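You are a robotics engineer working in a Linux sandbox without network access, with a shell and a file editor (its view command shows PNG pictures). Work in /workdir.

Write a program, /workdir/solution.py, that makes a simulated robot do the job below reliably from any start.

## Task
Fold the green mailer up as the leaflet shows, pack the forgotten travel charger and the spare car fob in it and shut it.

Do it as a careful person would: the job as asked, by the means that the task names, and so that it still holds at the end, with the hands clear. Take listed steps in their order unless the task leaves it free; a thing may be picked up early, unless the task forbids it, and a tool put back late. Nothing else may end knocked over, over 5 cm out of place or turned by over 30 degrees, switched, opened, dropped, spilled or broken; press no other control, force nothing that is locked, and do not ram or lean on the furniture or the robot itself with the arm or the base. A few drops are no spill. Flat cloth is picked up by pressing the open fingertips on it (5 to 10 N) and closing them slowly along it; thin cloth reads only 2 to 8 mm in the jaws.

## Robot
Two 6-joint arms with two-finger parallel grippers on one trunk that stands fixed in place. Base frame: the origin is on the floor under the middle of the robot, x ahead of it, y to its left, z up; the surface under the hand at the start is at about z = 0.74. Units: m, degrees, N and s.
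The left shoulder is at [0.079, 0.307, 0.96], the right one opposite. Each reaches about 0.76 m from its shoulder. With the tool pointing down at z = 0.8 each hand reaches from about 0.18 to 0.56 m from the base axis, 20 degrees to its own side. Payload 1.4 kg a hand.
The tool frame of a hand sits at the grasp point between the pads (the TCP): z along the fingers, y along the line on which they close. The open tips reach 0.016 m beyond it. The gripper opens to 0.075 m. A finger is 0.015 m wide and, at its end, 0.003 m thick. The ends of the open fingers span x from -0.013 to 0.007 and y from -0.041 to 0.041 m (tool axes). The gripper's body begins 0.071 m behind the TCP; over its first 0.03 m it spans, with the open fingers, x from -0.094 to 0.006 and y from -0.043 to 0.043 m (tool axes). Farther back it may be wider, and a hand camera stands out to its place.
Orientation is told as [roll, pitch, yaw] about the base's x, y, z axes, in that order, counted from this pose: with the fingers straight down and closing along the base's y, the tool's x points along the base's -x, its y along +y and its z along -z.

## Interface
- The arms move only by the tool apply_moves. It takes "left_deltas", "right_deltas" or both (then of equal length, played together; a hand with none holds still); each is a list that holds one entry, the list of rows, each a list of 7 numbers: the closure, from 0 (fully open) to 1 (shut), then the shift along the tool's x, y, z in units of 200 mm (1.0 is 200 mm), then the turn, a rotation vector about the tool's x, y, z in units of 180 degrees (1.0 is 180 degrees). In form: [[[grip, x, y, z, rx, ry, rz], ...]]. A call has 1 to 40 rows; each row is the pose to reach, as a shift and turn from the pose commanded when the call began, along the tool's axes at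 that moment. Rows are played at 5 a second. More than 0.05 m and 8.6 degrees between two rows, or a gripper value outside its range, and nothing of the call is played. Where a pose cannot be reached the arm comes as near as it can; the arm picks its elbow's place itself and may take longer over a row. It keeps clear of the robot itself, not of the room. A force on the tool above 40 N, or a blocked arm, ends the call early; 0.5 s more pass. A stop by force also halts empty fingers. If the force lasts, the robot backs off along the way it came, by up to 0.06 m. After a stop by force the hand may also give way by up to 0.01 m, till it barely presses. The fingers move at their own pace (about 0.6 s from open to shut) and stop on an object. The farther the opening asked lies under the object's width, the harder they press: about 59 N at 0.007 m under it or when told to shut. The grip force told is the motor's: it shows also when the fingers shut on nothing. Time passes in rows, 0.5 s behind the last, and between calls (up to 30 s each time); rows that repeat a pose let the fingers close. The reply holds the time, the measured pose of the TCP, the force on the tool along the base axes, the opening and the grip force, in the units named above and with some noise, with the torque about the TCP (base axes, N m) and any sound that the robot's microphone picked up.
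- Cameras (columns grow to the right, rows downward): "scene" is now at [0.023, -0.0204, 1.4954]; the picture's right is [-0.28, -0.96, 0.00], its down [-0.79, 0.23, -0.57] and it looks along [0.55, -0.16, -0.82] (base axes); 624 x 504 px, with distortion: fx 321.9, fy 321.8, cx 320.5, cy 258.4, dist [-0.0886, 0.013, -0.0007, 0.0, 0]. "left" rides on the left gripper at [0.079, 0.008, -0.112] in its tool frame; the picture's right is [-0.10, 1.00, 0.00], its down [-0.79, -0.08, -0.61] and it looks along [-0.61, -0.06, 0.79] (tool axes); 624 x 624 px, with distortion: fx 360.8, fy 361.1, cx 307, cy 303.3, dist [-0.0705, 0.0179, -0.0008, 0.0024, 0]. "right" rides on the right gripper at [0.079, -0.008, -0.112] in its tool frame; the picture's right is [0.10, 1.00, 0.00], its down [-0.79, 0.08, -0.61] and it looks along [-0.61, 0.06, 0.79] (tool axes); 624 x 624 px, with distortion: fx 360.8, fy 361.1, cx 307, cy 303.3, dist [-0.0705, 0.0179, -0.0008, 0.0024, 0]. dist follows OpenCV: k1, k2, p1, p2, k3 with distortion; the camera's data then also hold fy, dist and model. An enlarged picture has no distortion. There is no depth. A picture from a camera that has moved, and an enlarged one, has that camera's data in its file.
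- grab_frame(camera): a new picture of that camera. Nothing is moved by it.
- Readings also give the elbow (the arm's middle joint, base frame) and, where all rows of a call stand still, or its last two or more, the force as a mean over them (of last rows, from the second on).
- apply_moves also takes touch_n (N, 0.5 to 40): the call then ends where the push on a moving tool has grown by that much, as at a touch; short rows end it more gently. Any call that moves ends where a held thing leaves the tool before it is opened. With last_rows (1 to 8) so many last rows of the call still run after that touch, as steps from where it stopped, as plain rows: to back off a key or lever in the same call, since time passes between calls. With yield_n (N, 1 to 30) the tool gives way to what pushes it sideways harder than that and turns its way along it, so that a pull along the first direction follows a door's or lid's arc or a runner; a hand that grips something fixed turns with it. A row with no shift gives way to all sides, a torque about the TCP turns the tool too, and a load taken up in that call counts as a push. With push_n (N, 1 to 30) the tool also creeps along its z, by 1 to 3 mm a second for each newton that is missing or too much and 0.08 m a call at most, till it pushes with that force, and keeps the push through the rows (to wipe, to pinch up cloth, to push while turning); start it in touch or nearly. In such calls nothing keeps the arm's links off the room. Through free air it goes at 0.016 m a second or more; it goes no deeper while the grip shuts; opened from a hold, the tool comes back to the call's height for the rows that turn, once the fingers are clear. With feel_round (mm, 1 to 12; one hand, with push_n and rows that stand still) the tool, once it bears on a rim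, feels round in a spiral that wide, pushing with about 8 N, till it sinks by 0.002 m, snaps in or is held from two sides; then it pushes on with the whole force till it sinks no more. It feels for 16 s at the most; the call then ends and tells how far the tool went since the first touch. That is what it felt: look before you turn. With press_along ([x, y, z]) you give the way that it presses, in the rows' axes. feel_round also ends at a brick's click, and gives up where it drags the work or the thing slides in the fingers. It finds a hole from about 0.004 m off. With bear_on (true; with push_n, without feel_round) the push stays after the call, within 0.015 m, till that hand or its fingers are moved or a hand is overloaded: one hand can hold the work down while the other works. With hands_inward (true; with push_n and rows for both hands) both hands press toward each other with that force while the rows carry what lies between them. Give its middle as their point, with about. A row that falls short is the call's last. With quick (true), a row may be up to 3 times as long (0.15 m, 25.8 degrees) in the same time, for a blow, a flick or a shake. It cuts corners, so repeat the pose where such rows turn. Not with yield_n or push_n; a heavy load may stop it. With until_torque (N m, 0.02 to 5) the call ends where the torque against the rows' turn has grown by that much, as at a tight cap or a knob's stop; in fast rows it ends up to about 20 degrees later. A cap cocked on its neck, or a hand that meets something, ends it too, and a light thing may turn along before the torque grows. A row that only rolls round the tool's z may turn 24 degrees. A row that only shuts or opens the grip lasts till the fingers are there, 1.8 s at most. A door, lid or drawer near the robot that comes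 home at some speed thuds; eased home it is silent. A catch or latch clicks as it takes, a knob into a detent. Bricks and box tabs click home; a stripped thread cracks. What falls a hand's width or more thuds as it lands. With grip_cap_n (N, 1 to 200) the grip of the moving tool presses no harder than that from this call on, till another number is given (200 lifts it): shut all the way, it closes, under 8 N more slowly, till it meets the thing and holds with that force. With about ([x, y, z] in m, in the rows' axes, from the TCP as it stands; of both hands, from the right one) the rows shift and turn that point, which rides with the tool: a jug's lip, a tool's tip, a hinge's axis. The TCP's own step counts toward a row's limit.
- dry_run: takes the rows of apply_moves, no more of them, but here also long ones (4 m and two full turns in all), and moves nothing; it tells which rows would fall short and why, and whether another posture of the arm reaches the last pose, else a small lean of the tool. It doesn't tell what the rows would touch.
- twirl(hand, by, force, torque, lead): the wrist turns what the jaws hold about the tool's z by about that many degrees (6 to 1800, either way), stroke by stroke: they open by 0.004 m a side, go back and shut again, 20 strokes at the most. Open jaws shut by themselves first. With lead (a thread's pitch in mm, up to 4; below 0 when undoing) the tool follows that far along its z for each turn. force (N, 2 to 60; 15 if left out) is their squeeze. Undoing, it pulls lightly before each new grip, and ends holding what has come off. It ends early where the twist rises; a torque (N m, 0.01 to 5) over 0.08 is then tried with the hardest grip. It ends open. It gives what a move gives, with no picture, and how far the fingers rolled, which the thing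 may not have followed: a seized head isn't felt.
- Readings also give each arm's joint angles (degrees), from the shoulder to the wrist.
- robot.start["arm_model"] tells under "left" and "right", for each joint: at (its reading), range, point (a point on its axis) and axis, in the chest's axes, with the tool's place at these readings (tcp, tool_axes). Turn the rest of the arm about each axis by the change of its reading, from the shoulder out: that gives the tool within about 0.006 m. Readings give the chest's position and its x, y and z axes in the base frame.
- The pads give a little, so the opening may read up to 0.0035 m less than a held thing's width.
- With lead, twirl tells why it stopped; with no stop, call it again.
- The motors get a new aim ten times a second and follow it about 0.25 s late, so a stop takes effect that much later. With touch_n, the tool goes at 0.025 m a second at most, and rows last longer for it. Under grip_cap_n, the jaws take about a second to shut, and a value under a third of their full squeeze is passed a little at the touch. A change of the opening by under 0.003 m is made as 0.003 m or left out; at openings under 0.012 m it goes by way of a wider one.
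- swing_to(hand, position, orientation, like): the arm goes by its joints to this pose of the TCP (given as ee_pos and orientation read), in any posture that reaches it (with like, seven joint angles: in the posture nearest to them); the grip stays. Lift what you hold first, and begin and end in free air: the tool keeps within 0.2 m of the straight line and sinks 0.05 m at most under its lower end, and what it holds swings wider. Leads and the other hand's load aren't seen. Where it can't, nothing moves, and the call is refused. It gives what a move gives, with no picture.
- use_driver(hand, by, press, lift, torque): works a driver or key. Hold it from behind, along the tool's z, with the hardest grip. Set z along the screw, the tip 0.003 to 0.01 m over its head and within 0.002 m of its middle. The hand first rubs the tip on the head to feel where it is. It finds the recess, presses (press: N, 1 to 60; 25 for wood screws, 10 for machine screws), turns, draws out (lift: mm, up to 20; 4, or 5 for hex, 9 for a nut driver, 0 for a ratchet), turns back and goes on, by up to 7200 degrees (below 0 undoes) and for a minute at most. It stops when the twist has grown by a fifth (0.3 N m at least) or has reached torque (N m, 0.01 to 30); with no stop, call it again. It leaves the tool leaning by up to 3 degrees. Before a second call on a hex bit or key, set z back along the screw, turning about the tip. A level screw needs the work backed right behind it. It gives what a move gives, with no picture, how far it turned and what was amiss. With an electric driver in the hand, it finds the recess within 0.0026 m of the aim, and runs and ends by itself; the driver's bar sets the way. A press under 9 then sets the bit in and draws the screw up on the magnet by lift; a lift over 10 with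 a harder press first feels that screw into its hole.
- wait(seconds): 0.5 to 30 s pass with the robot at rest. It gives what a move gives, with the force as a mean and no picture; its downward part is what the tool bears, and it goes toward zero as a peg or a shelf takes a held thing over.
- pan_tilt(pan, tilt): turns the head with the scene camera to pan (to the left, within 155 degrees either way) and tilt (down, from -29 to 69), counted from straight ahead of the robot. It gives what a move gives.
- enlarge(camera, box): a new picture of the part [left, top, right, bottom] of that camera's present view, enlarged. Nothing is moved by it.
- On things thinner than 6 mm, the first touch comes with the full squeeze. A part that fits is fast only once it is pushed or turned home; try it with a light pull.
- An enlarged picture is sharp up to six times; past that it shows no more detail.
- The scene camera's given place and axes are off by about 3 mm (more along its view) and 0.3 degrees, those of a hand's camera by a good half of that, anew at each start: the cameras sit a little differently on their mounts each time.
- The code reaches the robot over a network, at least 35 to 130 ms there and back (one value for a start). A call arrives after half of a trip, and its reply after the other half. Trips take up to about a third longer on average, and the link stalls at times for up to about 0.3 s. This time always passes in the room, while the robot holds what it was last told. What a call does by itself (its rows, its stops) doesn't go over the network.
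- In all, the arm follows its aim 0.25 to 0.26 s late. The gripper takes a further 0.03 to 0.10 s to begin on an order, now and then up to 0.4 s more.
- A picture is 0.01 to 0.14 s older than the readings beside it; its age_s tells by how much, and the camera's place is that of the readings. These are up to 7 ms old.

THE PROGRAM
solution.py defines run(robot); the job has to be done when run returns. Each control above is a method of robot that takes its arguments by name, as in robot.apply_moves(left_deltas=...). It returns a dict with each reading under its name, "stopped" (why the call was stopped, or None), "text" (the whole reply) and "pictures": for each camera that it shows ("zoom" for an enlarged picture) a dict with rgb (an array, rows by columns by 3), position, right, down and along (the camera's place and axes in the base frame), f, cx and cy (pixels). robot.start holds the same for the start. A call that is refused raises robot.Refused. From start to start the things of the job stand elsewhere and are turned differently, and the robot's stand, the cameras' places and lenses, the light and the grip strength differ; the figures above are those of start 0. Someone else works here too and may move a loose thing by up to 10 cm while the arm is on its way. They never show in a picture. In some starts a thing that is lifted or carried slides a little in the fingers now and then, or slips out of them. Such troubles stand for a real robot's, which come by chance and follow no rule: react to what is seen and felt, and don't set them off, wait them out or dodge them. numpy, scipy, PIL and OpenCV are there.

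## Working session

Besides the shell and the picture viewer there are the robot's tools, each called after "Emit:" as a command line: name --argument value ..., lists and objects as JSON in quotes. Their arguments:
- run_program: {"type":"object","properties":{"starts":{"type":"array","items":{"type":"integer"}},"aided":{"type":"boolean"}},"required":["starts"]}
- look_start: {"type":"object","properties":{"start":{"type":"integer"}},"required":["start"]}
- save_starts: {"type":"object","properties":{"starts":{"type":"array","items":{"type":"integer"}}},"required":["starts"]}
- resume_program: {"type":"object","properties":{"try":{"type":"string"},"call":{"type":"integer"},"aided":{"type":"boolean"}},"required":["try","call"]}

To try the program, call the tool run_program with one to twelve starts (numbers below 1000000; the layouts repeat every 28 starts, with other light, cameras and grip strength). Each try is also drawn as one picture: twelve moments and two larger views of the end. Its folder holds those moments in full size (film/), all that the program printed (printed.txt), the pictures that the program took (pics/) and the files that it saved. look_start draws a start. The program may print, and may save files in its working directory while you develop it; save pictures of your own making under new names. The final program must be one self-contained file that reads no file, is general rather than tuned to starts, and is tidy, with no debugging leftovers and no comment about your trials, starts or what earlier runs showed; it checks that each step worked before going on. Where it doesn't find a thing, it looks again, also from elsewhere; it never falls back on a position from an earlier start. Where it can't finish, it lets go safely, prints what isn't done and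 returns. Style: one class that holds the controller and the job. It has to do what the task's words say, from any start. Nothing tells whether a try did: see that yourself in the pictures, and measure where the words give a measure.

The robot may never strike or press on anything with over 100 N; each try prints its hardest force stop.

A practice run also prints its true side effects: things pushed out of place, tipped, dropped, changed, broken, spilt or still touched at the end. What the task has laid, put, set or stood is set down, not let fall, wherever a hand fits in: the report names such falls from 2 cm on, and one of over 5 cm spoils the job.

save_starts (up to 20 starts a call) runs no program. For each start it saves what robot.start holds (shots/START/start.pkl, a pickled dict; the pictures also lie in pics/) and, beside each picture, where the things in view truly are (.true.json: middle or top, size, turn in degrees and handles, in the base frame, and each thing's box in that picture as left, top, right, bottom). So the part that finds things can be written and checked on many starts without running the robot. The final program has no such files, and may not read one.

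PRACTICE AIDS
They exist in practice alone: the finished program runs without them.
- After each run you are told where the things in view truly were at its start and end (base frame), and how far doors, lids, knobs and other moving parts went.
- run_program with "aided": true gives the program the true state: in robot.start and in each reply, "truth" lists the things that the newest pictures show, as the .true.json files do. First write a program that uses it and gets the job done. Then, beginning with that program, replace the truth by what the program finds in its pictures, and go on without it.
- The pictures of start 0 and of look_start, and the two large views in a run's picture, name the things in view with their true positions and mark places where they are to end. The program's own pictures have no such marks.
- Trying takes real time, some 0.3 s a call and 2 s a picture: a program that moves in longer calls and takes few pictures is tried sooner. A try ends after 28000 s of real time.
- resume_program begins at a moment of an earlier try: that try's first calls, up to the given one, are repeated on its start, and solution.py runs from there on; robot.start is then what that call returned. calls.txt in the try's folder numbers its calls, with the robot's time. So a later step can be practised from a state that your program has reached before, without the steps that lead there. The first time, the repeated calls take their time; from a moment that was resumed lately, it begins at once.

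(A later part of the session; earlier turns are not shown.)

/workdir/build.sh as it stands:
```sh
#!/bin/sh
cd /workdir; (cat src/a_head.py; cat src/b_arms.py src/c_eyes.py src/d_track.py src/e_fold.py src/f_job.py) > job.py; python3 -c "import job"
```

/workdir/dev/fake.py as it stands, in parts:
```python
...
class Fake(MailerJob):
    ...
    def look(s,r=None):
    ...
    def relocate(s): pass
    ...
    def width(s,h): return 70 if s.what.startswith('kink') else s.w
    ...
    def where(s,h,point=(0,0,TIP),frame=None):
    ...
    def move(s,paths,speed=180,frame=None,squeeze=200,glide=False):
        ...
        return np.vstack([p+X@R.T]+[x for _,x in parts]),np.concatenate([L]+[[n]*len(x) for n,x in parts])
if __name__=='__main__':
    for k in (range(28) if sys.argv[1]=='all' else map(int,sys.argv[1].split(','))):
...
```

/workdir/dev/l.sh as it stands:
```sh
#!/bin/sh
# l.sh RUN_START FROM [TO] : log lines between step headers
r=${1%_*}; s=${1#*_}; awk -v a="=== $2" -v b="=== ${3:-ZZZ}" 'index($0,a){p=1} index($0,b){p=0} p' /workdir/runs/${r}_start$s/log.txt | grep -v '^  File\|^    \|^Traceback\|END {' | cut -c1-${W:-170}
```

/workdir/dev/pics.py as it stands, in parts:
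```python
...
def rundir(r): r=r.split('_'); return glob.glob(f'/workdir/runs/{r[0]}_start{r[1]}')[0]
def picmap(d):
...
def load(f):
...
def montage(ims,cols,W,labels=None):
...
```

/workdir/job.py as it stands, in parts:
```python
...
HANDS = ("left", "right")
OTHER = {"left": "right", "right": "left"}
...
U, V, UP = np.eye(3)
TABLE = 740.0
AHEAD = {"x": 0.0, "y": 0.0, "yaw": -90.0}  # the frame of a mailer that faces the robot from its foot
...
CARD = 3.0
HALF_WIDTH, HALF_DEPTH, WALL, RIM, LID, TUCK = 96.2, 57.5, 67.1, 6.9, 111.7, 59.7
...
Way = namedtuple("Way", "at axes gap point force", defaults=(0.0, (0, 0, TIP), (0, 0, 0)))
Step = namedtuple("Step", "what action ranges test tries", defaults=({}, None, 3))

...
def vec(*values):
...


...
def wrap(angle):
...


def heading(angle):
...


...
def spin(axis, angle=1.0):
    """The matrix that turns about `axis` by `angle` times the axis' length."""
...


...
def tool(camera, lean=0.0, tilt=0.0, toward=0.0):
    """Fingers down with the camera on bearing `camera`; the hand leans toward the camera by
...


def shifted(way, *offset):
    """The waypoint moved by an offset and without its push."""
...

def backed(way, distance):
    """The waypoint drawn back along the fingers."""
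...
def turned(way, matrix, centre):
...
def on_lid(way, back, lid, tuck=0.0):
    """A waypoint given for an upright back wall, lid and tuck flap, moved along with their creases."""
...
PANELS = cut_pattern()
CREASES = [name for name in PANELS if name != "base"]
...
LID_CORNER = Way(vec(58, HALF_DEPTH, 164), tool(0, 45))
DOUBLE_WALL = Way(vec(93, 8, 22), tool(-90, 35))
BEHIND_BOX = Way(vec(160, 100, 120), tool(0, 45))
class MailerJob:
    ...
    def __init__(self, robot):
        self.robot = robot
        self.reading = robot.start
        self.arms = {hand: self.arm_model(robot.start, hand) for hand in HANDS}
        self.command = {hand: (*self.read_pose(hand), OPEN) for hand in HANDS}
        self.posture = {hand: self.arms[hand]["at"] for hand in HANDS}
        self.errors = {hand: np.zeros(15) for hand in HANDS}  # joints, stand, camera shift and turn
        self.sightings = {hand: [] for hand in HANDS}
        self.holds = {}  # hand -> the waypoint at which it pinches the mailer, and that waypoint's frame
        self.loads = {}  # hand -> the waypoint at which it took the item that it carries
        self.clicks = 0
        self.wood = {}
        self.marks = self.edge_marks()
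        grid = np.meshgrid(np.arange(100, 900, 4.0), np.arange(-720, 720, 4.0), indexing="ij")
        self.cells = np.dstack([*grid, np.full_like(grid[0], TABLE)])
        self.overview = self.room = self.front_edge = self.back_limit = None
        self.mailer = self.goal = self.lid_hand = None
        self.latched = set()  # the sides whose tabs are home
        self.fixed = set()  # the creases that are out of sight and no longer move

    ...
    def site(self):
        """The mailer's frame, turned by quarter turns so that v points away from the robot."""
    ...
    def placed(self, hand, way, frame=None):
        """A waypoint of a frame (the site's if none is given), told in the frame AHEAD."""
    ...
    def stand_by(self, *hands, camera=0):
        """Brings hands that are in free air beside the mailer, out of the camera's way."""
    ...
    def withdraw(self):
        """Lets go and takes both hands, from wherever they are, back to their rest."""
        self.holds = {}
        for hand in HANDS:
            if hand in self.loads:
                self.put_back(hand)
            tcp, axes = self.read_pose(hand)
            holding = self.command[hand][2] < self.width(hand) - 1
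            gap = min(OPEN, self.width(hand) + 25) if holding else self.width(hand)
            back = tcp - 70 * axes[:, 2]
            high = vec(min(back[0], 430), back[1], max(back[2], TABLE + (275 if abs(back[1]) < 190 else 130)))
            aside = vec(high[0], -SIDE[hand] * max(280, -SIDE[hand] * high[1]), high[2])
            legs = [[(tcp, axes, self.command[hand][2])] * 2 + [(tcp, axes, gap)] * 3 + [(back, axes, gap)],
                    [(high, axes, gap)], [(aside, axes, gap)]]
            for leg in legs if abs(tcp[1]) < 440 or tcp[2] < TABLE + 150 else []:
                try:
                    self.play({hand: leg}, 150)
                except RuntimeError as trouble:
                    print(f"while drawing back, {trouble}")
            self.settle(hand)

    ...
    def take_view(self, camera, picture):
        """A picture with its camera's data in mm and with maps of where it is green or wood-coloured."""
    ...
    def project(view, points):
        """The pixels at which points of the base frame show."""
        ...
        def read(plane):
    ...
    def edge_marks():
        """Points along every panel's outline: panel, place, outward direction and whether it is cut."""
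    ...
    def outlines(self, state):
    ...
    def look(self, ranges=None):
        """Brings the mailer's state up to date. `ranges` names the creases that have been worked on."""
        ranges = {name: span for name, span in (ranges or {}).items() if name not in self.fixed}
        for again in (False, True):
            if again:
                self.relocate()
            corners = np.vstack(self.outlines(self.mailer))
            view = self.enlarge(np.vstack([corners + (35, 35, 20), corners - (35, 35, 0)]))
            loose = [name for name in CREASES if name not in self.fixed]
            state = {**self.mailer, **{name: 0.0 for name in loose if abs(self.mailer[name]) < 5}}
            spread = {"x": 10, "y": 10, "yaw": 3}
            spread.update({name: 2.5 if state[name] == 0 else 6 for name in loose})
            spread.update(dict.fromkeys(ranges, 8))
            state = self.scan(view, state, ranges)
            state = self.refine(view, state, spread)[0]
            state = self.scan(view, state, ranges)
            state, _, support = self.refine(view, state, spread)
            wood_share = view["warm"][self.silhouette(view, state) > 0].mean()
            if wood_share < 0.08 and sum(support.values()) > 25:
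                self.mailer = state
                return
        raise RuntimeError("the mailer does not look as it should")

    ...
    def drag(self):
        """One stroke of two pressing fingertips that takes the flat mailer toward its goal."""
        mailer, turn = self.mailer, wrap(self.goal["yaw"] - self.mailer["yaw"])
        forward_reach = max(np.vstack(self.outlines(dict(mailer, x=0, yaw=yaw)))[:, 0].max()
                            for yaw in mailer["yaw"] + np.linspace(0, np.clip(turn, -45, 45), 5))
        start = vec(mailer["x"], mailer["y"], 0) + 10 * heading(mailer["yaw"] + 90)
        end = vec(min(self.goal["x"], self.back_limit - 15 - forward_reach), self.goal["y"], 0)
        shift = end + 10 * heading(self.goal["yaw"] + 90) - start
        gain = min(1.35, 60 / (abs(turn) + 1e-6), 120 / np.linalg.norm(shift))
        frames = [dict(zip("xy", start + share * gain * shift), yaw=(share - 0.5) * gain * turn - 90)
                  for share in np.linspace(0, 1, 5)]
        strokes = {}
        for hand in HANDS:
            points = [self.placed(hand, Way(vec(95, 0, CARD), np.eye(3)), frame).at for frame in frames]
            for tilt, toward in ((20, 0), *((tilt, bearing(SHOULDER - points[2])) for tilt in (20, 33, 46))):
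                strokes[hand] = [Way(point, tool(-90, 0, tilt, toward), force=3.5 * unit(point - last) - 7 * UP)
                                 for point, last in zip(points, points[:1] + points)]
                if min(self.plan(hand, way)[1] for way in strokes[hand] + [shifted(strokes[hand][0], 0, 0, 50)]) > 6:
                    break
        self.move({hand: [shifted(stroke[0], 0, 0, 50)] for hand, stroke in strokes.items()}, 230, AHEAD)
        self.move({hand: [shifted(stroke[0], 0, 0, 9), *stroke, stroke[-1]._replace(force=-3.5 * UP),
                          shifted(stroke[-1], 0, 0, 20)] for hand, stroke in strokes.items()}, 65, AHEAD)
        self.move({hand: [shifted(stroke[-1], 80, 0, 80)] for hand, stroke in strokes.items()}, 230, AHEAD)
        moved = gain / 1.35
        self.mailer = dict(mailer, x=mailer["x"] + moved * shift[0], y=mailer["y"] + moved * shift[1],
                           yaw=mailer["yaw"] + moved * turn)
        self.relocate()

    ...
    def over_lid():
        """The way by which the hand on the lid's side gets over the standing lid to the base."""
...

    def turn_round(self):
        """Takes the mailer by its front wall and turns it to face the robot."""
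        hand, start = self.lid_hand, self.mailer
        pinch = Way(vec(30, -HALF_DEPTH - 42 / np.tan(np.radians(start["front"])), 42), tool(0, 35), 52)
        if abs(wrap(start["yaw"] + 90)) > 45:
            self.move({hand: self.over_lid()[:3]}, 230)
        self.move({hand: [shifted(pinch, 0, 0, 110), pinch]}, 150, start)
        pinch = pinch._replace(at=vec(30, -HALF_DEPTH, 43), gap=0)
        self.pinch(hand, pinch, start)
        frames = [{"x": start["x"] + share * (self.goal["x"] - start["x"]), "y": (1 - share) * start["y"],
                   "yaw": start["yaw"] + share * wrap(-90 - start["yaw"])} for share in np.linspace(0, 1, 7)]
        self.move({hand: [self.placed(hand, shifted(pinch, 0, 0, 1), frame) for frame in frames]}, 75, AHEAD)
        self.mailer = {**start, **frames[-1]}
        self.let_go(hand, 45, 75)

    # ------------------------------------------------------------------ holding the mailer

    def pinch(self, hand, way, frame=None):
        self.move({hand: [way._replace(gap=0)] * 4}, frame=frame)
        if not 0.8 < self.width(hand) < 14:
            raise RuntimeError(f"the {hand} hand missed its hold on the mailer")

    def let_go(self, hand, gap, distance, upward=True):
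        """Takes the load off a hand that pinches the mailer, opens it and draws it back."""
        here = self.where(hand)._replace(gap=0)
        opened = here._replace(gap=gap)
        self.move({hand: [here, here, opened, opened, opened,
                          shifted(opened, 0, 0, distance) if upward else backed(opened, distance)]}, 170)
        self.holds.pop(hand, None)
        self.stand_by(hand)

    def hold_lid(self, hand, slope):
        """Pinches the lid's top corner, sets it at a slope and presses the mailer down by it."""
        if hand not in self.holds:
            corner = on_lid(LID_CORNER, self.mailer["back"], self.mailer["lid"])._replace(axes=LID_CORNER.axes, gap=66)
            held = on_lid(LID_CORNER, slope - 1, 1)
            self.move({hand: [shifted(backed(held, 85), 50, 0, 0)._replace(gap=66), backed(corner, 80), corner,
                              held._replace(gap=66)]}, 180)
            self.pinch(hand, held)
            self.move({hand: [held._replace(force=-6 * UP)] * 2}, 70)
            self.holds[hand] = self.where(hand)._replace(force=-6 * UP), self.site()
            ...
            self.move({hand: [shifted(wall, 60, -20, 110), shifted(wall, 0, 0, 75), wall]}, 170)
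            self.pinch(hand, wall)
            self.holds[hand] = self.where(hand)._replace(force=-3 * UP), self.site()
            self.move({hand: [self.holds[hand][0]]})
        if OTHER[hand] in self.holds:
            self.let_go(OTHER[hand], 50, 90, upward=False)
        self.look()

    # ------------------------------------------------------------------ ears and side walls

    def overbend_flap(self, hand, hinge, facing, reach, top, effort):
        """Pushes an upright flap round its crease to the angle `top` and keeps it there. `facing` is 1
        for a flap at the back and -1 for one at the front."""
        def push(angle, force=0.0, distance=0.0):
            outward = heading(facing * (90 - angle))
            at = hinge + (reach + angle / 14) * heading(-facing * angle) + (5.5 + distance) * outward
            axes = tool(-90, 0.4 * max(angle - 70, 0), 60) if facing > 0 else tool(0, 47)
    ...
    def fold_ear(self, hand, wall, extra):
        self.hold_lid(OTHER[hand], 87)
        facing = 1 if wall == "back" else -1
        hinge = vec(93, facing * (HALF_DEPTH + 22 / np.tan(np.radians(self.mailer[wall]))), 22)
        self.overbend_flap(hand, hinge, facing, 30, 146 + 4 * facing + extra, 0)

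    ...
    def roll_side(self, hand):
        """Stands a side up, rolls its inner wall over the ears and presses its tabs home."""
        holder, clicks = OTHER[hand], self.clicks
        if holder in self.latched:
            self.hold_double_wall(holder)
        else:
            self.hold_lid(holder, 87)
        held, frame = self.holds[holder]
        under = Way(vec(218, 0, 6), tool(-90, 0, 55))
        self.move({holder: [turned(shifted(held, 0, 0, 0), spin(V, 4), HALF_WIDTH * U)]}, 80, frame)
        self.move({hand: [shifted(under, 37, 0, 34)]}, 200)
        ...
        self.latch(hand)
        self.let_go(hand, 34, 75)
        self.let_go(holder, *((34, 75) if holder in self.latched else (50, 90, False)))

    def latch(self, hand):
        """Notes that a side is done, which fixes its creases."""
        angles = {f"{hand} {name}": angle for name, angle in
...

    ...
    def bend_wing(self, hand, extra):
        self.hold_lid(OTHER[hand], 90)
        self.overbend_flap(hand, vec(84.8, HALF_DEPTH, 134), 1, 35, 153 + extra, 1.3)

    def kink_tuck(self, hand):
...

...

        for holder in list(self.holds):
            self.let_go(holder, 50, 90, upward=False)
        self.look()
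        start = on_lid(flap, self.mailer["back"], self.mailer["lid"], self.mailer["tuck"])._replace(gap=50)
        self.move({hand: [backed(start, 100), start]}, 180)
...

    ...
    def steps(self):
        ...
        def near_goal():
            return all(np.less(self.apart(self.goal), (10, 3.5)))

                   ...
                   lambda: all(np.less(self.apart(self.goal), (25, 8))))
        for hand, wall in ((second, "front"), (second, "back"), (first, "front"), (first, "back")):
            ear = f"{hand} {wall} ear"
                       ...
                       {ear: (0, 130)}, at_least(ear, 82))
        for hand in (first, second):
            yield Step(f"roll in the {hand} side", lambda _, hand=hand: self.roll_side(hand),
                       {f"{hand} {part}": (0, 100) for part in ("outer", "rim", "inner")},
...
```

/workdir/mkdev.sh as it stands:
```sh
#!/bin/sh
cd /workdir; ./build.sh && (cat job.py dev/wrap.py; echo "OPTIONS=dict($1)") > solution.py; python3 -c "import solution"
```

View /workdir/tmp/a.png

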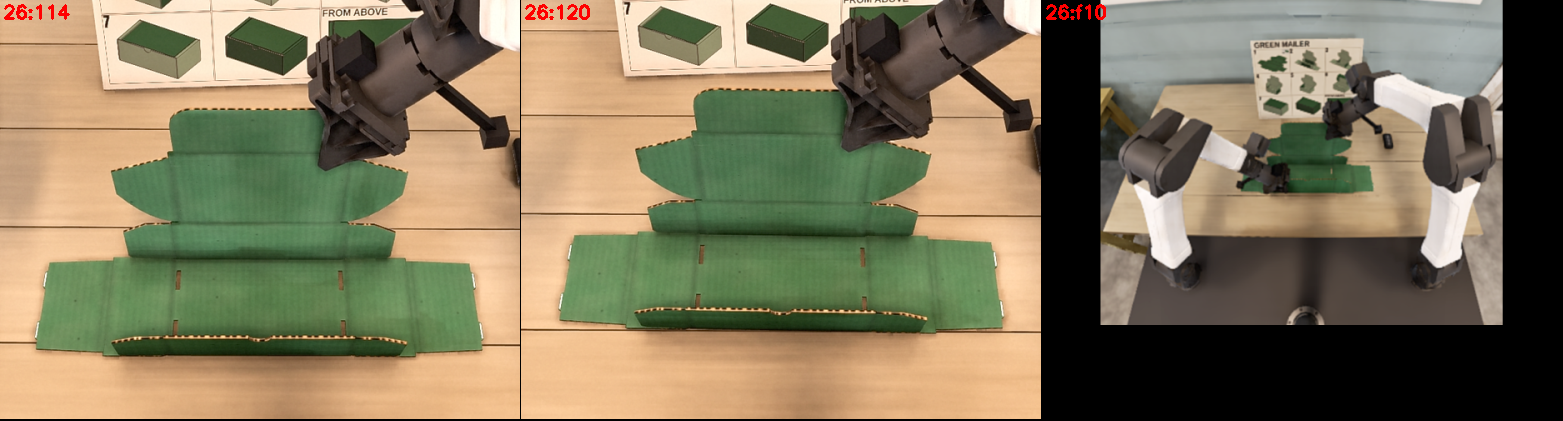

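```bash
cd /workdir; cat > dev/ed.py <<'E'
def sub(f,a,b,n=1):
    f='/workdir/'+f; s=open(f).read(); assert s.count(a)>=1,(f,a[:70]); open(f,'w').write(s.replace(a,b) if n==0 else s.replace(a,b,n))
def between(f,a,b,new):
    f='/workdir/'+f; s=open(f).read(); i=s.index(a); k=s.index(b,i+1) if b else len(s); open(f,'w').write(s[:i]+new+s[k:])
A,B,C,D,E,F=('src/'+n+'.py' for n in('a_head','b_arms','c_eyes','d_track','e_fold','f_job'))
E
python3 - <<'X'
import sys; sys.path.insert(0,'dev')
from ed import *
sub(A,'''Step = namedtuple(''','''Hold = namedtuple("Hold", "hand part way frame")
Step = namedtuple(''')
sub(A,'''        self.holds = {}  # hand -> the waypoint at which it pinches the mailer, and that waypoint's frame
''','''        self.held = None  # the Hold by which one hand keeps the mailer in place for the other
''')
sub(A,'''DOUBLE_WALL =''','''FRONT_WALL = Way(vec(30, -HALF_DEPTH, 43), tool(0, 35))
DOUBLE_WALL =''')
sub(B,'self.holds = {}','self.held = None')
sub(B,'for leg in legs if abs(tcp[1]) < 440 or tcp[2] < TABLE + 150 else []:','for leg in legs if abs(tcp[1]) < 250 or tcp[2] < TABLE + 160 else []:')
between(E,'        gain = min(1.35','        strokes = {}','''        slack = 25 / max(np.linalg.norm(shift) + 1.8 * abs(turn), 10)  # the fingers travel a little in vain
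        stroke_turn, stroke_shift = (1.45 + slack) * turn, (1.05 + slack) * shift
        gain = min(1, 62 / (abs(stroke_turn) + 1e-6), 120 / (np.linalg.norm(stroke_shift) + 1e-6))
        frames = [dict(zip("xy", start + share * gain * stroke_shift), yaw=(share - 0.5) * gain * stroke_turn - 90)
                  for share in np.linspace(0, 1, 5)]
''')
sub(E,'Way(vec(95, 0, CARD), np.eye(3))','Way(vec(104, 0, CARD), np.eye(3))')
sub(E,'+ 10 * heading(mailer["yaw"] + 90)','+ 12 * heading(mailer["yaw"] + 90)')
sub(E,'+ 10 * heading(self.goal["yaw"] + 90)','+ 12 * heading(self.goal["yaw"] + 90)')
between(E,'        moved = gain / 1.35','        self.relocate()','''        self.mailer = dict(mailer, x=mailer["x"] + gain * shift[0], y=mailer["y"] + gain * shift[1],
                           yaw=mailer["yaw"] + 0.8 * gain * turn)
''')
between(E,'    def turn_round(self):','    # ------------------------------------------------------------------ ears','''    def turn_round(self):
        """Takes the mailer by its front wall and turns it to face the robot."""
        hand, start = self.lid_hand, self.mailer
        if abs(wrap(start["yaw"] + 90)) > 45 and not self.held:
            self.move({hand: self.over_lid()[:3]}, 230)
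        way = self.held.way if self.held else self.pinch_front_wall(hand, start)
        frames = [{"x": start["x"] + share * (self.goal["x"] - start["x"]), "y": (1 - share) * start["y"],
                   "yaw": start["yaw"] + share * wrap(-90 - start["yaw"])} for share in np.linspace(0, 1, 7)]
        self.move({hand: [self.placed(hand, shifted(way, 0, 0, 1), frame) for frame in frames]}, 75, AHEAD)
        self.mailer = {**start, **frames[-1]}
        self.bear_down(hand, "front wall", way)

    # ------------------------------------------------------------------ holding the mailer

    def pinch(self, hand, way, frame=None):
        self.move({hand: [way._replace(gap=0)] * 4}, frame=frame)
        if not 0.8 < self.width(hand) < 14:
            raise RuntimeError(f"the {hand} hand missed its hold on the mailer")
        return way._replace(gap=0)

    def pinch_front_wall(self, hand, frame):
        """Pinches the front wall, leaning out a little so that its ears swing clear of the side walls."""
        def at(slope):
            return turned(FRONT_WALL, spin(U, 90 - slope), (0, -HALF_DEPTH, CARD / 2))._replace(gap=52)

        found = at(self.mailer["front"])._replace(axes=FRONT_WALL.axes)
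        self.move({hand: [shifted(found, 0, 0, 110), found]}, 150, frame)
        return self.pinch(hand, at(86), frame)

    def pinch_lid(self, hand):
        """Pinches the lid's top corner and stands the back wall up by it."""
        found = on_lid(LID_CORNER, self.mailer["back"], self.mailer["lid"])._replace(axes=LID_CORNER.axes, gap=66)
        upright = on_lid(LID_CORNER, 89 if self.latched else 86, 1)._replace(gap=66)
        self.move({hand: [shifted(backed(upright, 85), 50, 0, 0), backed(found, 80), found, upright]})
        return self.pinch(hand, upright)

    def pinch_double_wall(self, hand):
        wall = DOUBLE_WALL._replace(gap=34)
        self.move({hand: [shifted(wall, 60, -20, 110), shifted(wall, 0, 0, 75), wall]})
        return self.pinch(hand, wall)

    def bear_down(self, hand, part, way):
        """Presses the mailer onto the table by a part that the hand pinches."""
        self.move({hand: [way._replace(force=-6 * UP)] * 2}, 70)
        self.held = Hold(hand, part, self.where(hand)._replace(force=-6 * UP), self.site())

    def hold(self, hand, part):
        """Has a hand keep the mailer in place by a part of it."""
        if self.held and self.held[:2] != (hand, part):
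            self.release()
        if not self.held:
            self.bear_down(hand, part, self.pinch_lid(hand) if part == "lid" else
                           self.pinch_double_wall(hand) if part == "double wall" else
                           self.pinch_front_wall(hand, self.site()))
            self.look()

    def let_go(self, hand, part):
        """Takes the load off a hand that pinches the mailer, opens it and draws it back."""
        here = self.where(hand)._replace(gap=0)
        opened = here._replace(gap=50 if part == "lid" else 34)
        clear = backed(opened, 90) if part == "lid" else shifted(opened, 0, 0, 75)
        self.move({hand: [here, here, opened, opened, opened, clear]})
        self.stand_by(hand)

    def release(self):
        if self.held:
            held, self.held = self.held, None
            self.let_go(held.hand, held.part)
            self.look()

''')
sub(E,'self.hold_lid(OTHER[hand], 87)\n        facing','self.hold(OTHER[hand], "lid" if wall == "back" else "front wall")\n        facing')
between(E,'        if holder in self.latched:\n            self.hold_double','        under =','''        self.hold(holder, "double wall" if holder in self.latched else "lid")
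        _, _, held, frame = self.held
''')
between(E,'        self.let_go(hand, 34, 75)','\n    def latch','''        self.let_go(hand, "double wall")
        self.release()
''')
sub(E,'self.hold_lid(OTHER[hand], 90)','self.hold(OTHER[hand], "lid")')
between(E,'        for holder in list(self.holds):','        start = on_lid','        self.release()\n')
sub(F,'((second, "front"), (second, "back"), (first, "front"), (first, "back"))','((second, "front"), (first, "front"), (first, "back"), (second, "back"))')
sub(F,'for hand in (first, second):\n            yield Step(f"roll','for hand in (second, first):\n            yield Step(f"roll')
sub(F,'(10, 3.5)','(12, 4.5)')
X
./mkdev.sh ""; python3 dev/fake.py 26,13 audit | cut -c1-200 | grep -v '^[0-9]* [a-z]' | grep '^  26\|^[0-9]\|MARG\|FAIL\|Not' | head -50
```

```text
  26 kink the front wall [5/2] l:front/fin 4@0, l:front/tip -1@0
  26 kink the tuck flap [5/2] r:tuck/fin 3@0, r:tuck/tip -1@0
  26 raise the back wall [8/26] r:table/body 7@25
  26 raise the back wall [11/10] l:base/tip 2@0
  26 raise the front wall [7/26] arms tip/fin 18@25
  26 raise the front wall [8/14] arms tip/fin 21@0
  26 raise the front wall [9/6] r:base/tip 6@0
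  26 turn the mailer to the front [3/8] r:front/fin -1@1, r:front/tip -1@0
  26 turn the mailer to the front [5/16] r:front/fin -1@0, r:front/tip -1@0
  26 fold in the left front ear [1/22] r:lid/fin -1@20, r:lid/tip -1@20, r:tuck/fin -1@20, r:tuck/tip -1@20
  26 fold in the left front ear [6/12] l:left front ear/fin -1@0, l:left front ear/tip -1@2
  26 fold in the left back ear [1/46] l:left back ear/fin 4@45
  26 fold in the left back ear [3/18] l:left back ear/fin -1@1, l:left back ear/tip -1@5
  26 fold in the right front ear [1/38] l:lid/fin -1@36, l:lid/tip -1@36, l:tuck/fin -1@36, l:tuck/tip -1@36
  26 fold in the right front ear [4/16] r:tuck/fin 8@4
  26 fold in the right front ear [8/12] r:right front ear/fin -1@0, r:right front ear/tip -1@2
  26 fold in the right back ear [1/46] r:right back ear/fin 4@45
  26 fold in the right back ear [3/18] r:right back ear/fin -1@1, r:right back ear/tip -1@5
  26 roll in the right side [9/4] r:right front ear/fin -1@1, r:right front ear/tip 1@0, r:right back ear/fin 3@1, r:right back ear/tip 1@1
  26 roll in the right side [11/16] r:right front ear/fin -1@0, r:right front ear/tip -1@0, r:right back ear/fin -1@0, r:right back ear/tip -1@0, r:right outer/fin -1@0, r:right outer/tip -1@0, r:righ
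  26 roll in the right side [13/16] l:lid/fin -1@0, l:lid/tip -1@0, l:tuck/fin -1@0, l:tuck/tip -0@0, l:left wing/fin 6@0
  26 roll in the left side [2/8] r:right front ear/fin -1@0, r:right front ear/tip 2@0, r:right back ear/fin -1@0, r:right back ear/tip -1@0, r:right outer/fin -0@0, r:right outer/tip -1@0, r:right ri
  26 roll in the left side [3/2] r:right front ear/fin -1@0, r:right front ear/tip 2@0, r:right back ear/fin -1@0, r:right back ear/tip -1@0, r:right outer/fin -0@0, r:right outer/tip -1@0, r:right ri
  26 roll in the left side [12/4] l:left front ear/fin -1@1, l:left front ear/tip 0@0, l:left back ear/fin 0@1, l:left back ear/tip -1@1
  26 roll in the left side [14/16] l:left front ear/fin -1@0, l:left front ear/tip -1@0, l:left back ear/fin -1@0, l:left back ear/tip -1@0, l:left outer/fin -1@0, l:left outer/tip -1@0, l:left rim/fi
  26 roll in the left side [16/16] r:right front ear/fin -1@0, r:right front ear/tip 2@0, r:right back ear/fin -1@0, r:right back ear/tip -1@0, r:right outer/fin -0@0, r:right outer/tip -1@0, r:right 
  26 pack the charger [8/16] l:base/tip 4@0, l:left rim/fin 5@0, l:left inner/fin 5@0
  26 pack the fob [8/16] r:base/tip 4@0
  26 bend the left wing [2/8] r:lid/fin -1@0, r:lid/tip -1@0, r:tuck/fin -1@0, r:tuck/tip 0@0, r:right wing/fin 6@0
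  26 bend the left wing [6/18] l:left wing/fin -1@2, l:left wing/tip -1@5
  26 bend the right wing [2/8] l:lid/fin -1@0, l:lid/tip -1@0, l:tuck/fin -1@0, l:tuck/tip 0@0, l:left wing/fin 6@0
  26 bend the right wing [4/16] r:lid/fin -1@0, r:lid/tip -1@0, r:tuck/fin -1@0, r:tuck/tip 0@0, r:right wing/fin 6@0
  26 bend the right wing [8/18] r:right wing/fin -1@2, r:right wing/tip -1@5
  26 bend the tuck flap [1/16] l:lid/fin -1@0, l:lid/tip -1@0, l:tuck/fin -1@0, l:tuck/tip 0@0, l:left wing/fin 6@0
  26 bend the tuck flap [4/8] l:tuck/fin -1@0, l:tuck/tip -1@0
  26 lower the lid [3/22] l:tuck/body -1@0, l:tuck/fin -1@4, l:tuck/tip -1@5
  26 curl the tuck flap [2/38] r:back/fin -1@37, r:back/tip -1@37, r:lid/fin -1@37, r:lid/tip 4@37
  26 curl the tuck flap [5/16] r:back/fin 8@0, r:lid/fin 8@0
  26 tuck the flap in [1/18] l:tuck/tip 4@17
  26 tuck the flap in [2/24] r:back/fin -1@23, r:back/tip -1@23, r:lid/fin -1@23, r:lid/tip 4@23
  26 tuck the flap in [5/16] r:back/fin 8@0, r:lid/fin 8@0
  26 press the lid shut [3/8] l:lid/fin 5@0, l:lid/tip -1@0Traceback (most recent call last):
  File "<stdin>", line 5, in <module>
  File "/workdir/dev/ed.py", line 2, in sub
    f='/workdir/'+f; s=open(f).read(); assert s.count(a)>=1,(f,a[:70]); open(f,'w').write(s.replace(a,b) if n==0 else s.replace(a,b,n))
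                                              ^^^^^^^^^^^^^
AssertionError: ('/workdir/src/a_head.py', '        self.holds = {}  # hand -> the waypoint at which it pinches th')
```

```bash
ls -t /tmp/bash_jobs.$UID/ | head -3; d=/tmp/bash_jobs.$UID/$(ls -t /tmp/bash_jobs.$UID/ | sed -n 2p); ls -la $d; grep -rl "pinch_front_wall" /tmp/bash_jobs.$UID 2>/dev/null | head
```

```text
523b19986a19
total 12
drwx------ 3 agent agent 4096 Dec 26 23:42 .
drwxrwxrwt 4 root  root  4096 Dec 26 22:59 ..
drwx------ 2 agent agent 4096 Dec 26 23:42 523b19986a19
```

```bash
cd /workdir; cat > dev/ed.py <<'E'
"""sub(old,new[,all]) / between(start,end,new): edit whichever src file holds the text; warns and goes on"""
import glob
def _find(a,files=None):
    fs=[f for f in (files or sorted(glob.glob('/workdir/src/*.py'))) if a in open(f).read()]
    if not fs: print('NOT FOUND:',repr(a[:80]))
    return fs
def sub(a,b,every=False,file=None):
    fs=_find(a,file and ['/workdir/'+file])
    if not every and sum(open(f).read().count(a) for f in fs)>1: print('AMBIGUOUS:',repr(a[:80])); return
    for f in fs: s=open(f).read(); open(f,'w').write(s.replace(a,b))
def between(a,b,new,file=None):
    for f in _find(a,file and ['/workdir/'+file])[:1]:
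        s=open(f).read(); i=s.index(a); k=s.find(b,i+1) if b else len(s)
        if k<0: print('END NOT FOUND:',repr(b[:80])); return
        open(f,'w').write(s[:i]+new+s[k:])
E
PYTHONPATH=dev python3 - <<'X'
from ed import *
between('        self.holds = {}  # hand','        self.loads =','''        self.held = None  # the Hold by which one hand keeps the mailer in place for the other
''')
sub('''DOUBLE_WALL =''','''FRONT_WALL = Way(vec(30, -HALF_DEPTH, 43), tool(0, 35))
DOUBLE_WALL =''')
sub('self.holds = {}','self.held = None')
sub('for leg in legs if abs(tcp[1]) < 440 or tcp[2] < TABLE + 150 else []:','for leg in legs if abs(tcp[1]) < 250 or tcp[2] < TABLE + 160 else []:')
between('        gain = min(1.35','        strokes = {}','''        slack = 25 / max(np.linalg.norm(shift) + 1.8 * abs(turn), 10)  # the fingers travel a little in vain
        stroke_turn, stroke_shift = (1.45 + slack) * turn, (1.05 + slack) * shift
        gain = min(1, 62 / (abs(stroke_turn) + 1e-6), 120 / (np.linalg.norm(stroke_shift) + 1e-6))
        frames = [dict(zip("xy", start + share * gain * stroke_shift), yaw=(share - 0.5) * gain * stroke_turn - 90)
                  for share in np.linspace(0, 1, 5)]
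''')
sub('Way(vec(95, 0, CARD), np.eye(3))','Way(vec(104, 0, CARD), np.eye(3))')
sub('+ 10 * heading(mailer["yaw"] + 90)','+ 12 * heading(mailer["yaw"] + 90)')
sub('+ 10 * heading(self.goal["yaw"] + 90)','+ 12 * heading(self.goal["yaw"] + 90)')
between('        moved = gain / 1.35','        self.relocate()','''        self.mailer = dict(mailer, x=mailer["x"] + gain * shift[0], y=mailer["y"] + gain * shift[1],
                           yaw=mailer["yaw"] + 0.8 * gain * turn)
''')
between('    def turn_round(self):','    # ------------------------------------------------------------------ ears','''    def turn_round(self):
        """Takes the mailer by its front wall and turns it to face the robot."""
        hand, start = self.lid_hand, self.mailer
        if abs(wrap(start["yaw"] + 90)) > 45 and not self.held:
            self.move({hand: self.over_lid()[:3]}, 230)
        way = self.held.way if self.held else self.pinch_front_wall(hand, start)
        frames = [{"x": start["x"] + share * (self.goal["x"] - start["x"]), "y": (1 - share) * start["y"],
                   "yaw": start["yaw"] + share * wrap(-90 - start["yaw"])} for share in np.linspace(0, 1, 7)]
        self.move({hand: [self.placed(hand, shifted(way, 0, 0, 1), frame) for frame in frames]}, 75, AHEAD)
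        self.mailer = {**start, **frames[-1]}
        self.bear_down(hand, "front wall", way)

    # ------------------------------------------------------------------ holding the mailer

    def pinch(self, hand, way, frame=None):
        self.move({hand: [way._replace(gap=0)] * 4}, frame=frame)
        if not 0.8 < self.width(hand) < 14:
            raise RuntimeError(f"the {hand} hand missed its hold on the mailer")
        return way._replace(gap=0)

    def pinch_front_wall(self, hand, frame):
        """Pinches the front wall, leaning out a little so that its ears swing clear of the side walls."""
        def at(slope):
            return turned(FRONT_WALL, spin(U, 90 - slope), (0, -HALF_DEPTH, CARD / 2))._replace(gap=52)

        found = at(self.mailer["front"])._replace(axes=FRONT_WALL.axes)
        self.move({hand: [shifted(found, 0, 0, 110), found]}, 150, frame)
        return self.pinch(hand, at(86), frame)

    def pinch_lid(self, hand):
        """Pinches the lid's top corner and stands the back wall up by it."""
        found = on_lid(LID_CORNER, self.mailer["back"], self.mailer["lid"])._replace(axes=LID_CORNER.axes, gap=66)
        upright = on_lid(LID_CORNER, 89 if self.latched else 86, 1)._replace(gap=66)
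        self.move({hand: [shifted(backed(upright, 85), 50, 0, 0), backed(found, 80), found, upright]})
        return self.pinch(hand, upright)

    def pinch_double_wall(self, hand):
        wall = DOUBLE_WALL._replace(gap=34)
        self.move({hand: [shifted(wall, 60, -20, 110), shifted(wall, 0, 0, 75), wall]})
        return self.pinch(hand, wall)

    def bear_down(self, hand, part, way):
        """Presses the mailer onto the table by a part that the hand pinches."""
        self.move({hand: [way._replace(force=-6 * UP)] * 2}, 70)
        self.held = Hold(hand, part, self.where(hand)._replace(force=-6 * UP), self.site())

    def hold(self, hand, part):
        """Has a hand keep the mailer in place by a part of it."""
        if self.held and self.held[:2] != (hand, part):
            self.release()
        if not self.held:
            self.bear_down(hand, part, self.pinch_lid(hand) if part == "lid" else
                           self.pinch_double_wall(hand) if part == "double wall" else
                           self.pinch_front_wall(hand, self.site()))
            self.look()

    def let_go(self, hand, part):
        """Takes the load off a hand that pinches the mailer, opens it and draws it back."""
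        here = self.where(hand)._replace(gap=0)
        opened = here._replace(gap=50 if part == "lid" else 34)
        clear = backed(opened, 90) if part == "lid" else shifted(opened, 0, 0, 75)
        self.move({hand: [here, here, opened, opened, opened, clear]})
        self.stand_by(hand)

    def release(self):
        if self.held:
            held, self.held = self.held, None
            self.let_go(held.hand, held.part)
            self.look()

''')
sub('self.hold_lid(OTHER[hand], 87)\n        facing','self.hold(OTHER[hand], "lid" if wall == "back" else "front wall")\n        facing')
between('        if holder in self.latched:\n            self.hold_double','        under =','''        self.hold(holder, "double wall" if holder in self.latched else "lid")
        _, _, held, frame = self.held
''')
between('        self.let_go(hand, 34, 75)','\n    def latch','''        self.let_go(hand, "double wall")
        self.release()
''')
sub('self.hold_lid(OTHER[hand], 90)','self.hold(OTHER[hand], "lid")')
between('        for holder in list(self.holds):','        start = on_lid','        self.release()\n')
sub('((second, "front"), (second, "back"), (first, "front"), (first, "back"))','((second, "front"), (first, "front"), (first, "back"), (second, "back"))')
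sub('for hand in (first, second):\n            yield Step(f"roll','for hand in (second, first):\n            yield Step(f"roll')
sub('(10, 3.5)','(12, 4.5)')
X
grep -n "Hold\b" src/a_head.py; grep -n holds src/* | grep self.holds; ./mkdev.sh ""; python3 dev/fake.py 26 audit | cut -c1-150 | grep 'ear \[\|to the front\|MARG\|FAIL\|Not\|arms\|body\|edge'
```

```text
35:Hold = namedtuple("Hold", "hand part way frame")
  26 raise the back wall [8/26] r:table/body 7@25
  26 raise the front wall [7/26] arms tip/fin 18@25
  26 raise the front wall [8/14] arms tip/fin 21@0
  26 turn the mailer to the front [3/8] r:front/tip -1@0, r:front/fin -0@0
149 turn the mailer to the front
  26 fold in the left front ear [1/32] l:left front ear/fin 5@31
  26 fold in the left front ear [3/12] l:left front ear/tip -1@2, l:left front ear/fin -1@0
  26 fold in the right front ear [1/16] r:front/tip -0@0, r:front/fin 0@0
  26 fold in the right front ear [4/8] l:front/tip -1@0, l:front/fin -0@0
  26 fold in the right front ear [8/12] r:right front ear/tip -1@2, r:right front ear/fin -1@0
  26 fold in the right back ear [1/16] l:front/tip -0@0, l:front/fin 0@0
  26 fold in the right back ear [3/22] l:lid/tip -1@20, l:lid/fin -1@20, l:tuck/tip -1@20, l:tuck/fin -1@20
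  26 fold in the right back ear [8/18] r:right back ear/fin -1@1, r:right back ear/tip -1@5
  26 fold in the left back ear [1/16] l:tuck/fin 8@4
  26 fold in the left back ear [3/38] r:lid/tip -1@36, r:lid/fin -1@36, r:tuck/tip -1@36, r:tuck/fin -1@36
  26 fold in the left back ear [8/18] l:left back ear/fin -1@1, l:left back ear/tip -1@5
  26 roll in the right side [11/8] arms motor/motor 30@7
  26 lower the lid [3/22] l:tuck/body -1@0, l:tuck/fin -1@4, l:tuck/tip -1@5
26 t476 edge 192.0 665 (7, 'raise the back wall', 6) ['take fob r', 'parked [ 556. -336.]', 'take charger l', 'take fob r']
```

```bash
cd /workdir; cat > dev/relook.py <<'E'
"""relook.py RUN_START[:n,n] ... [-v] : repeats look() offline on saved pictures; with :n draws overlays (red estimate, blue truth)"""
import sys; sys.path[:0]=['/workdir','/workdir/dev']
from job import *; from pics import *
import pickle
def short(n): return ''.join(w[0] for w in n.split()).upper()
class J(MailerJob):
    def __init__(s): s.marks=s.edge_marks()
    def enlarge(s,*a): s.view=s.take_view('scene',load(s.pic)); return s.view
    def relocate(s): pass
def looks(r):
    d=rundir(r); P=picmap(d)
    for m in pickle.load(open(d+'/meta.pkl','rb')):
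        if m['n'] in P: yield m,P[m['n']]
def relook(j,m,pic):
    j.pic=pic; j.wood=dict(m['wood']); j.mailer=dict(m['before']); j.fixed=m['fixed']; j.latched={h for h in HANDS if f'{h} rim' in j.fixed}
    try: j.look(m['ranges']); return True
    except RuntimeError: return False
def draw(j,states):
    im=cv2.resize(cv2.imread(j.pic),None,fx=2,fy=2)
    for st,c in states:
        for o in j.outlines(st): cv2.polylines(im,[np.round(8*(2*j.project(j.view,o)+.5)).astype('i4')],True,c,1,cv2.LINE_AA,3)
    return im
if __name__=='__main__':
    j=J(); ims=[]; lab=[]; lim=float(os.environ.get('LIM',4.5))
    for a in sys.argv[1:]:
        r,_,ns=a.partition(':'); ns=[int(n) for n in ns.split(',') if n]
        for m,pic in looks(r):
            if ns and m['n'] not in ns: continue
            ok=relook(j,m,pic); e=j.mailer; t={**e,**m['truth']}
            bad=[f'{short(k)}{e[k]:.0f}({e[k]-t[k]:+.0f})' for k in CREASES if k not in j.fixed and abs(e[k]-t[k])>lim]
            if bad or ns or not ok or max(abs(e['x']-t['x']),abs(e['y']-t['y']))>9: print(r,m['n'],'' if ok else 'FAILED','dx%.0f dy%.0f'%(e['x']-t['x'],e['y']-t['y']),*bad,'|',*map(short,m['ranges'] or []))
            if ns: ims.append(draw(j,[(e,(0,0,255)),({**t,'x':e['x'],'y':e['y'],'yaw':e['yaw']},(255,0,0))])); lab.append(f'{r}:{m["n"]}')
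    if ims: montage(ims,min(len(ims),3 if len(ims)>4 else 2),520 if len(ims)>4 else 780,lab)
E
python3 dev/relook.py 050_26 050_17 050_13 050_4; python3 dev/relook.py 050_26:46,67
```

```text
050_26 5  dx4 dy3 F-5(-5) |
050_26 22  dx4 dy3 F-6(-6) |
050_26 23  dx4 dy3 F-6(-6) |
050_26 27  dx4 dy3 F-6(-6) |
050_26 41  dx4 dy3 F-6(-6) |
050_26 46  dx3 dy3 F-6(-6) |
050_26 57  dx3 dy3 F-6(-6) |
050_26 58  dx3 dy3 F-6(-6) |
050_26 67  dx2 dy4 F22(+12) | F
050_26 76  dx2 dy3 F22(+11) | T
050_26 90  dx1 dy3 F16(+6) | B
050_17 87  dx-2 dy3 F20(+10) | F
050_17 96  dx-1 dy3 F19(+9) | T
050_17 105  dx-1 dy3 F19(+9) | T
050_17 119  dx-3 dy3 F18(+8) | B
050_26 46  dx3 dy3 F-6(-6) |
050_26 67  dx2 dy4 F22(+12) | F
```

View /workdir/tmp/a.png

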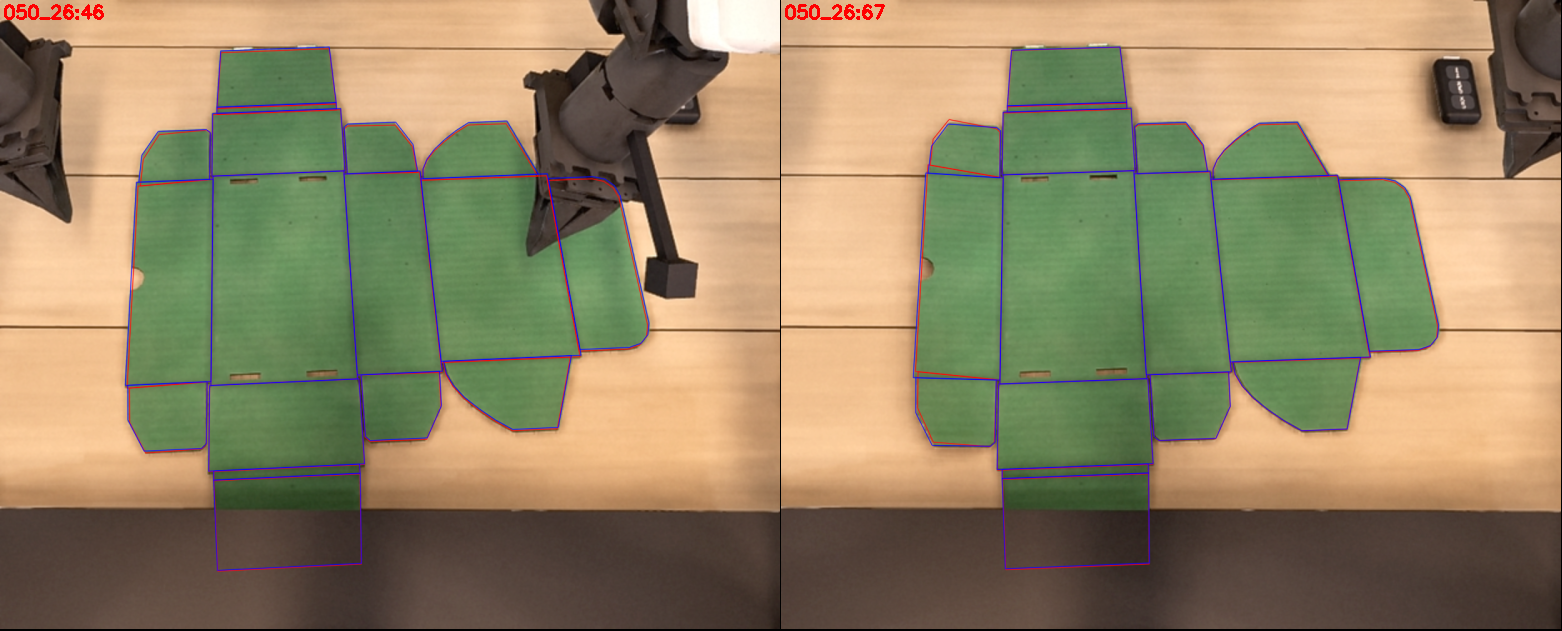

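```bash
cd /workdir; cat > tmp/t1.py <<'E'
import sys; sys.path[:0]=['/workdir','/workdir/dev']
from relook import *
import job
L=[(r,m,p) for r in('050_26','050_17','050_13','050_4') for m,p in looks(r) if m['n'] in (5,46,67,76,87,90,96,103,110,119,132,139,101)]
for d in (0,.8,1.4,2):
    job.PANELS['front'][3][[0,3],1]=-124.5+d; j=J(); o=[]
    for r,m,p in L:
        if 3<m['truth']['front']<30 and not m['ranges'].keys()>={'front'}: continue
        m=dict(m,before=dict(m['before'],front=0.) if m['truth']['front']<3 else m['before'])
        relook(j,m,p); o.append(f"{m['truth']['front']:.0f}:{j.mailer['front']-m['truth']['front']:+.0f}")
    print(d,*o)
E
python3 tmp/t1.py
```

```text
0 0:-5 0:-5 10:+12 83:+1 83:-2 0:-0 10:+10 82:+1 82:-2 0:-1 0:-3 -0:-3 0:-3 0:+1 0:-2 0:-2 0:-1
0.8 0:-4 0:-3 10:+6 83:+1 83:-2 0:-1 10:+1 82:+1 82:-2 0:-0 0:-1 -0:-1 0:-1 0:-1 0:-1 0:-0 0:-0
1.4 0:-2 0:-2 10:+1 83:+1 83:-2 0:-2 10:-0 82:+1 82:-2 0:-0 0:+0 -0:+0 0:+0 0:-2 0:+0 0:+0 0:+1
2 0:-1 0:-1 10:-0 83:+1 83:-2 0:-3 10:-0 82:+1 82:-2 0:-0 0:+1 -0:+2 0:+2 0:-4 0:+1 0:+1 0:+1
```

```bash
cd /workdir; PYTHONPATH=dev python3 -c "
from ed import *
sub('(93, -124.5)','(93, -123.1)')"; ./mkdev.sh ""
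```

```text
(no output)
```

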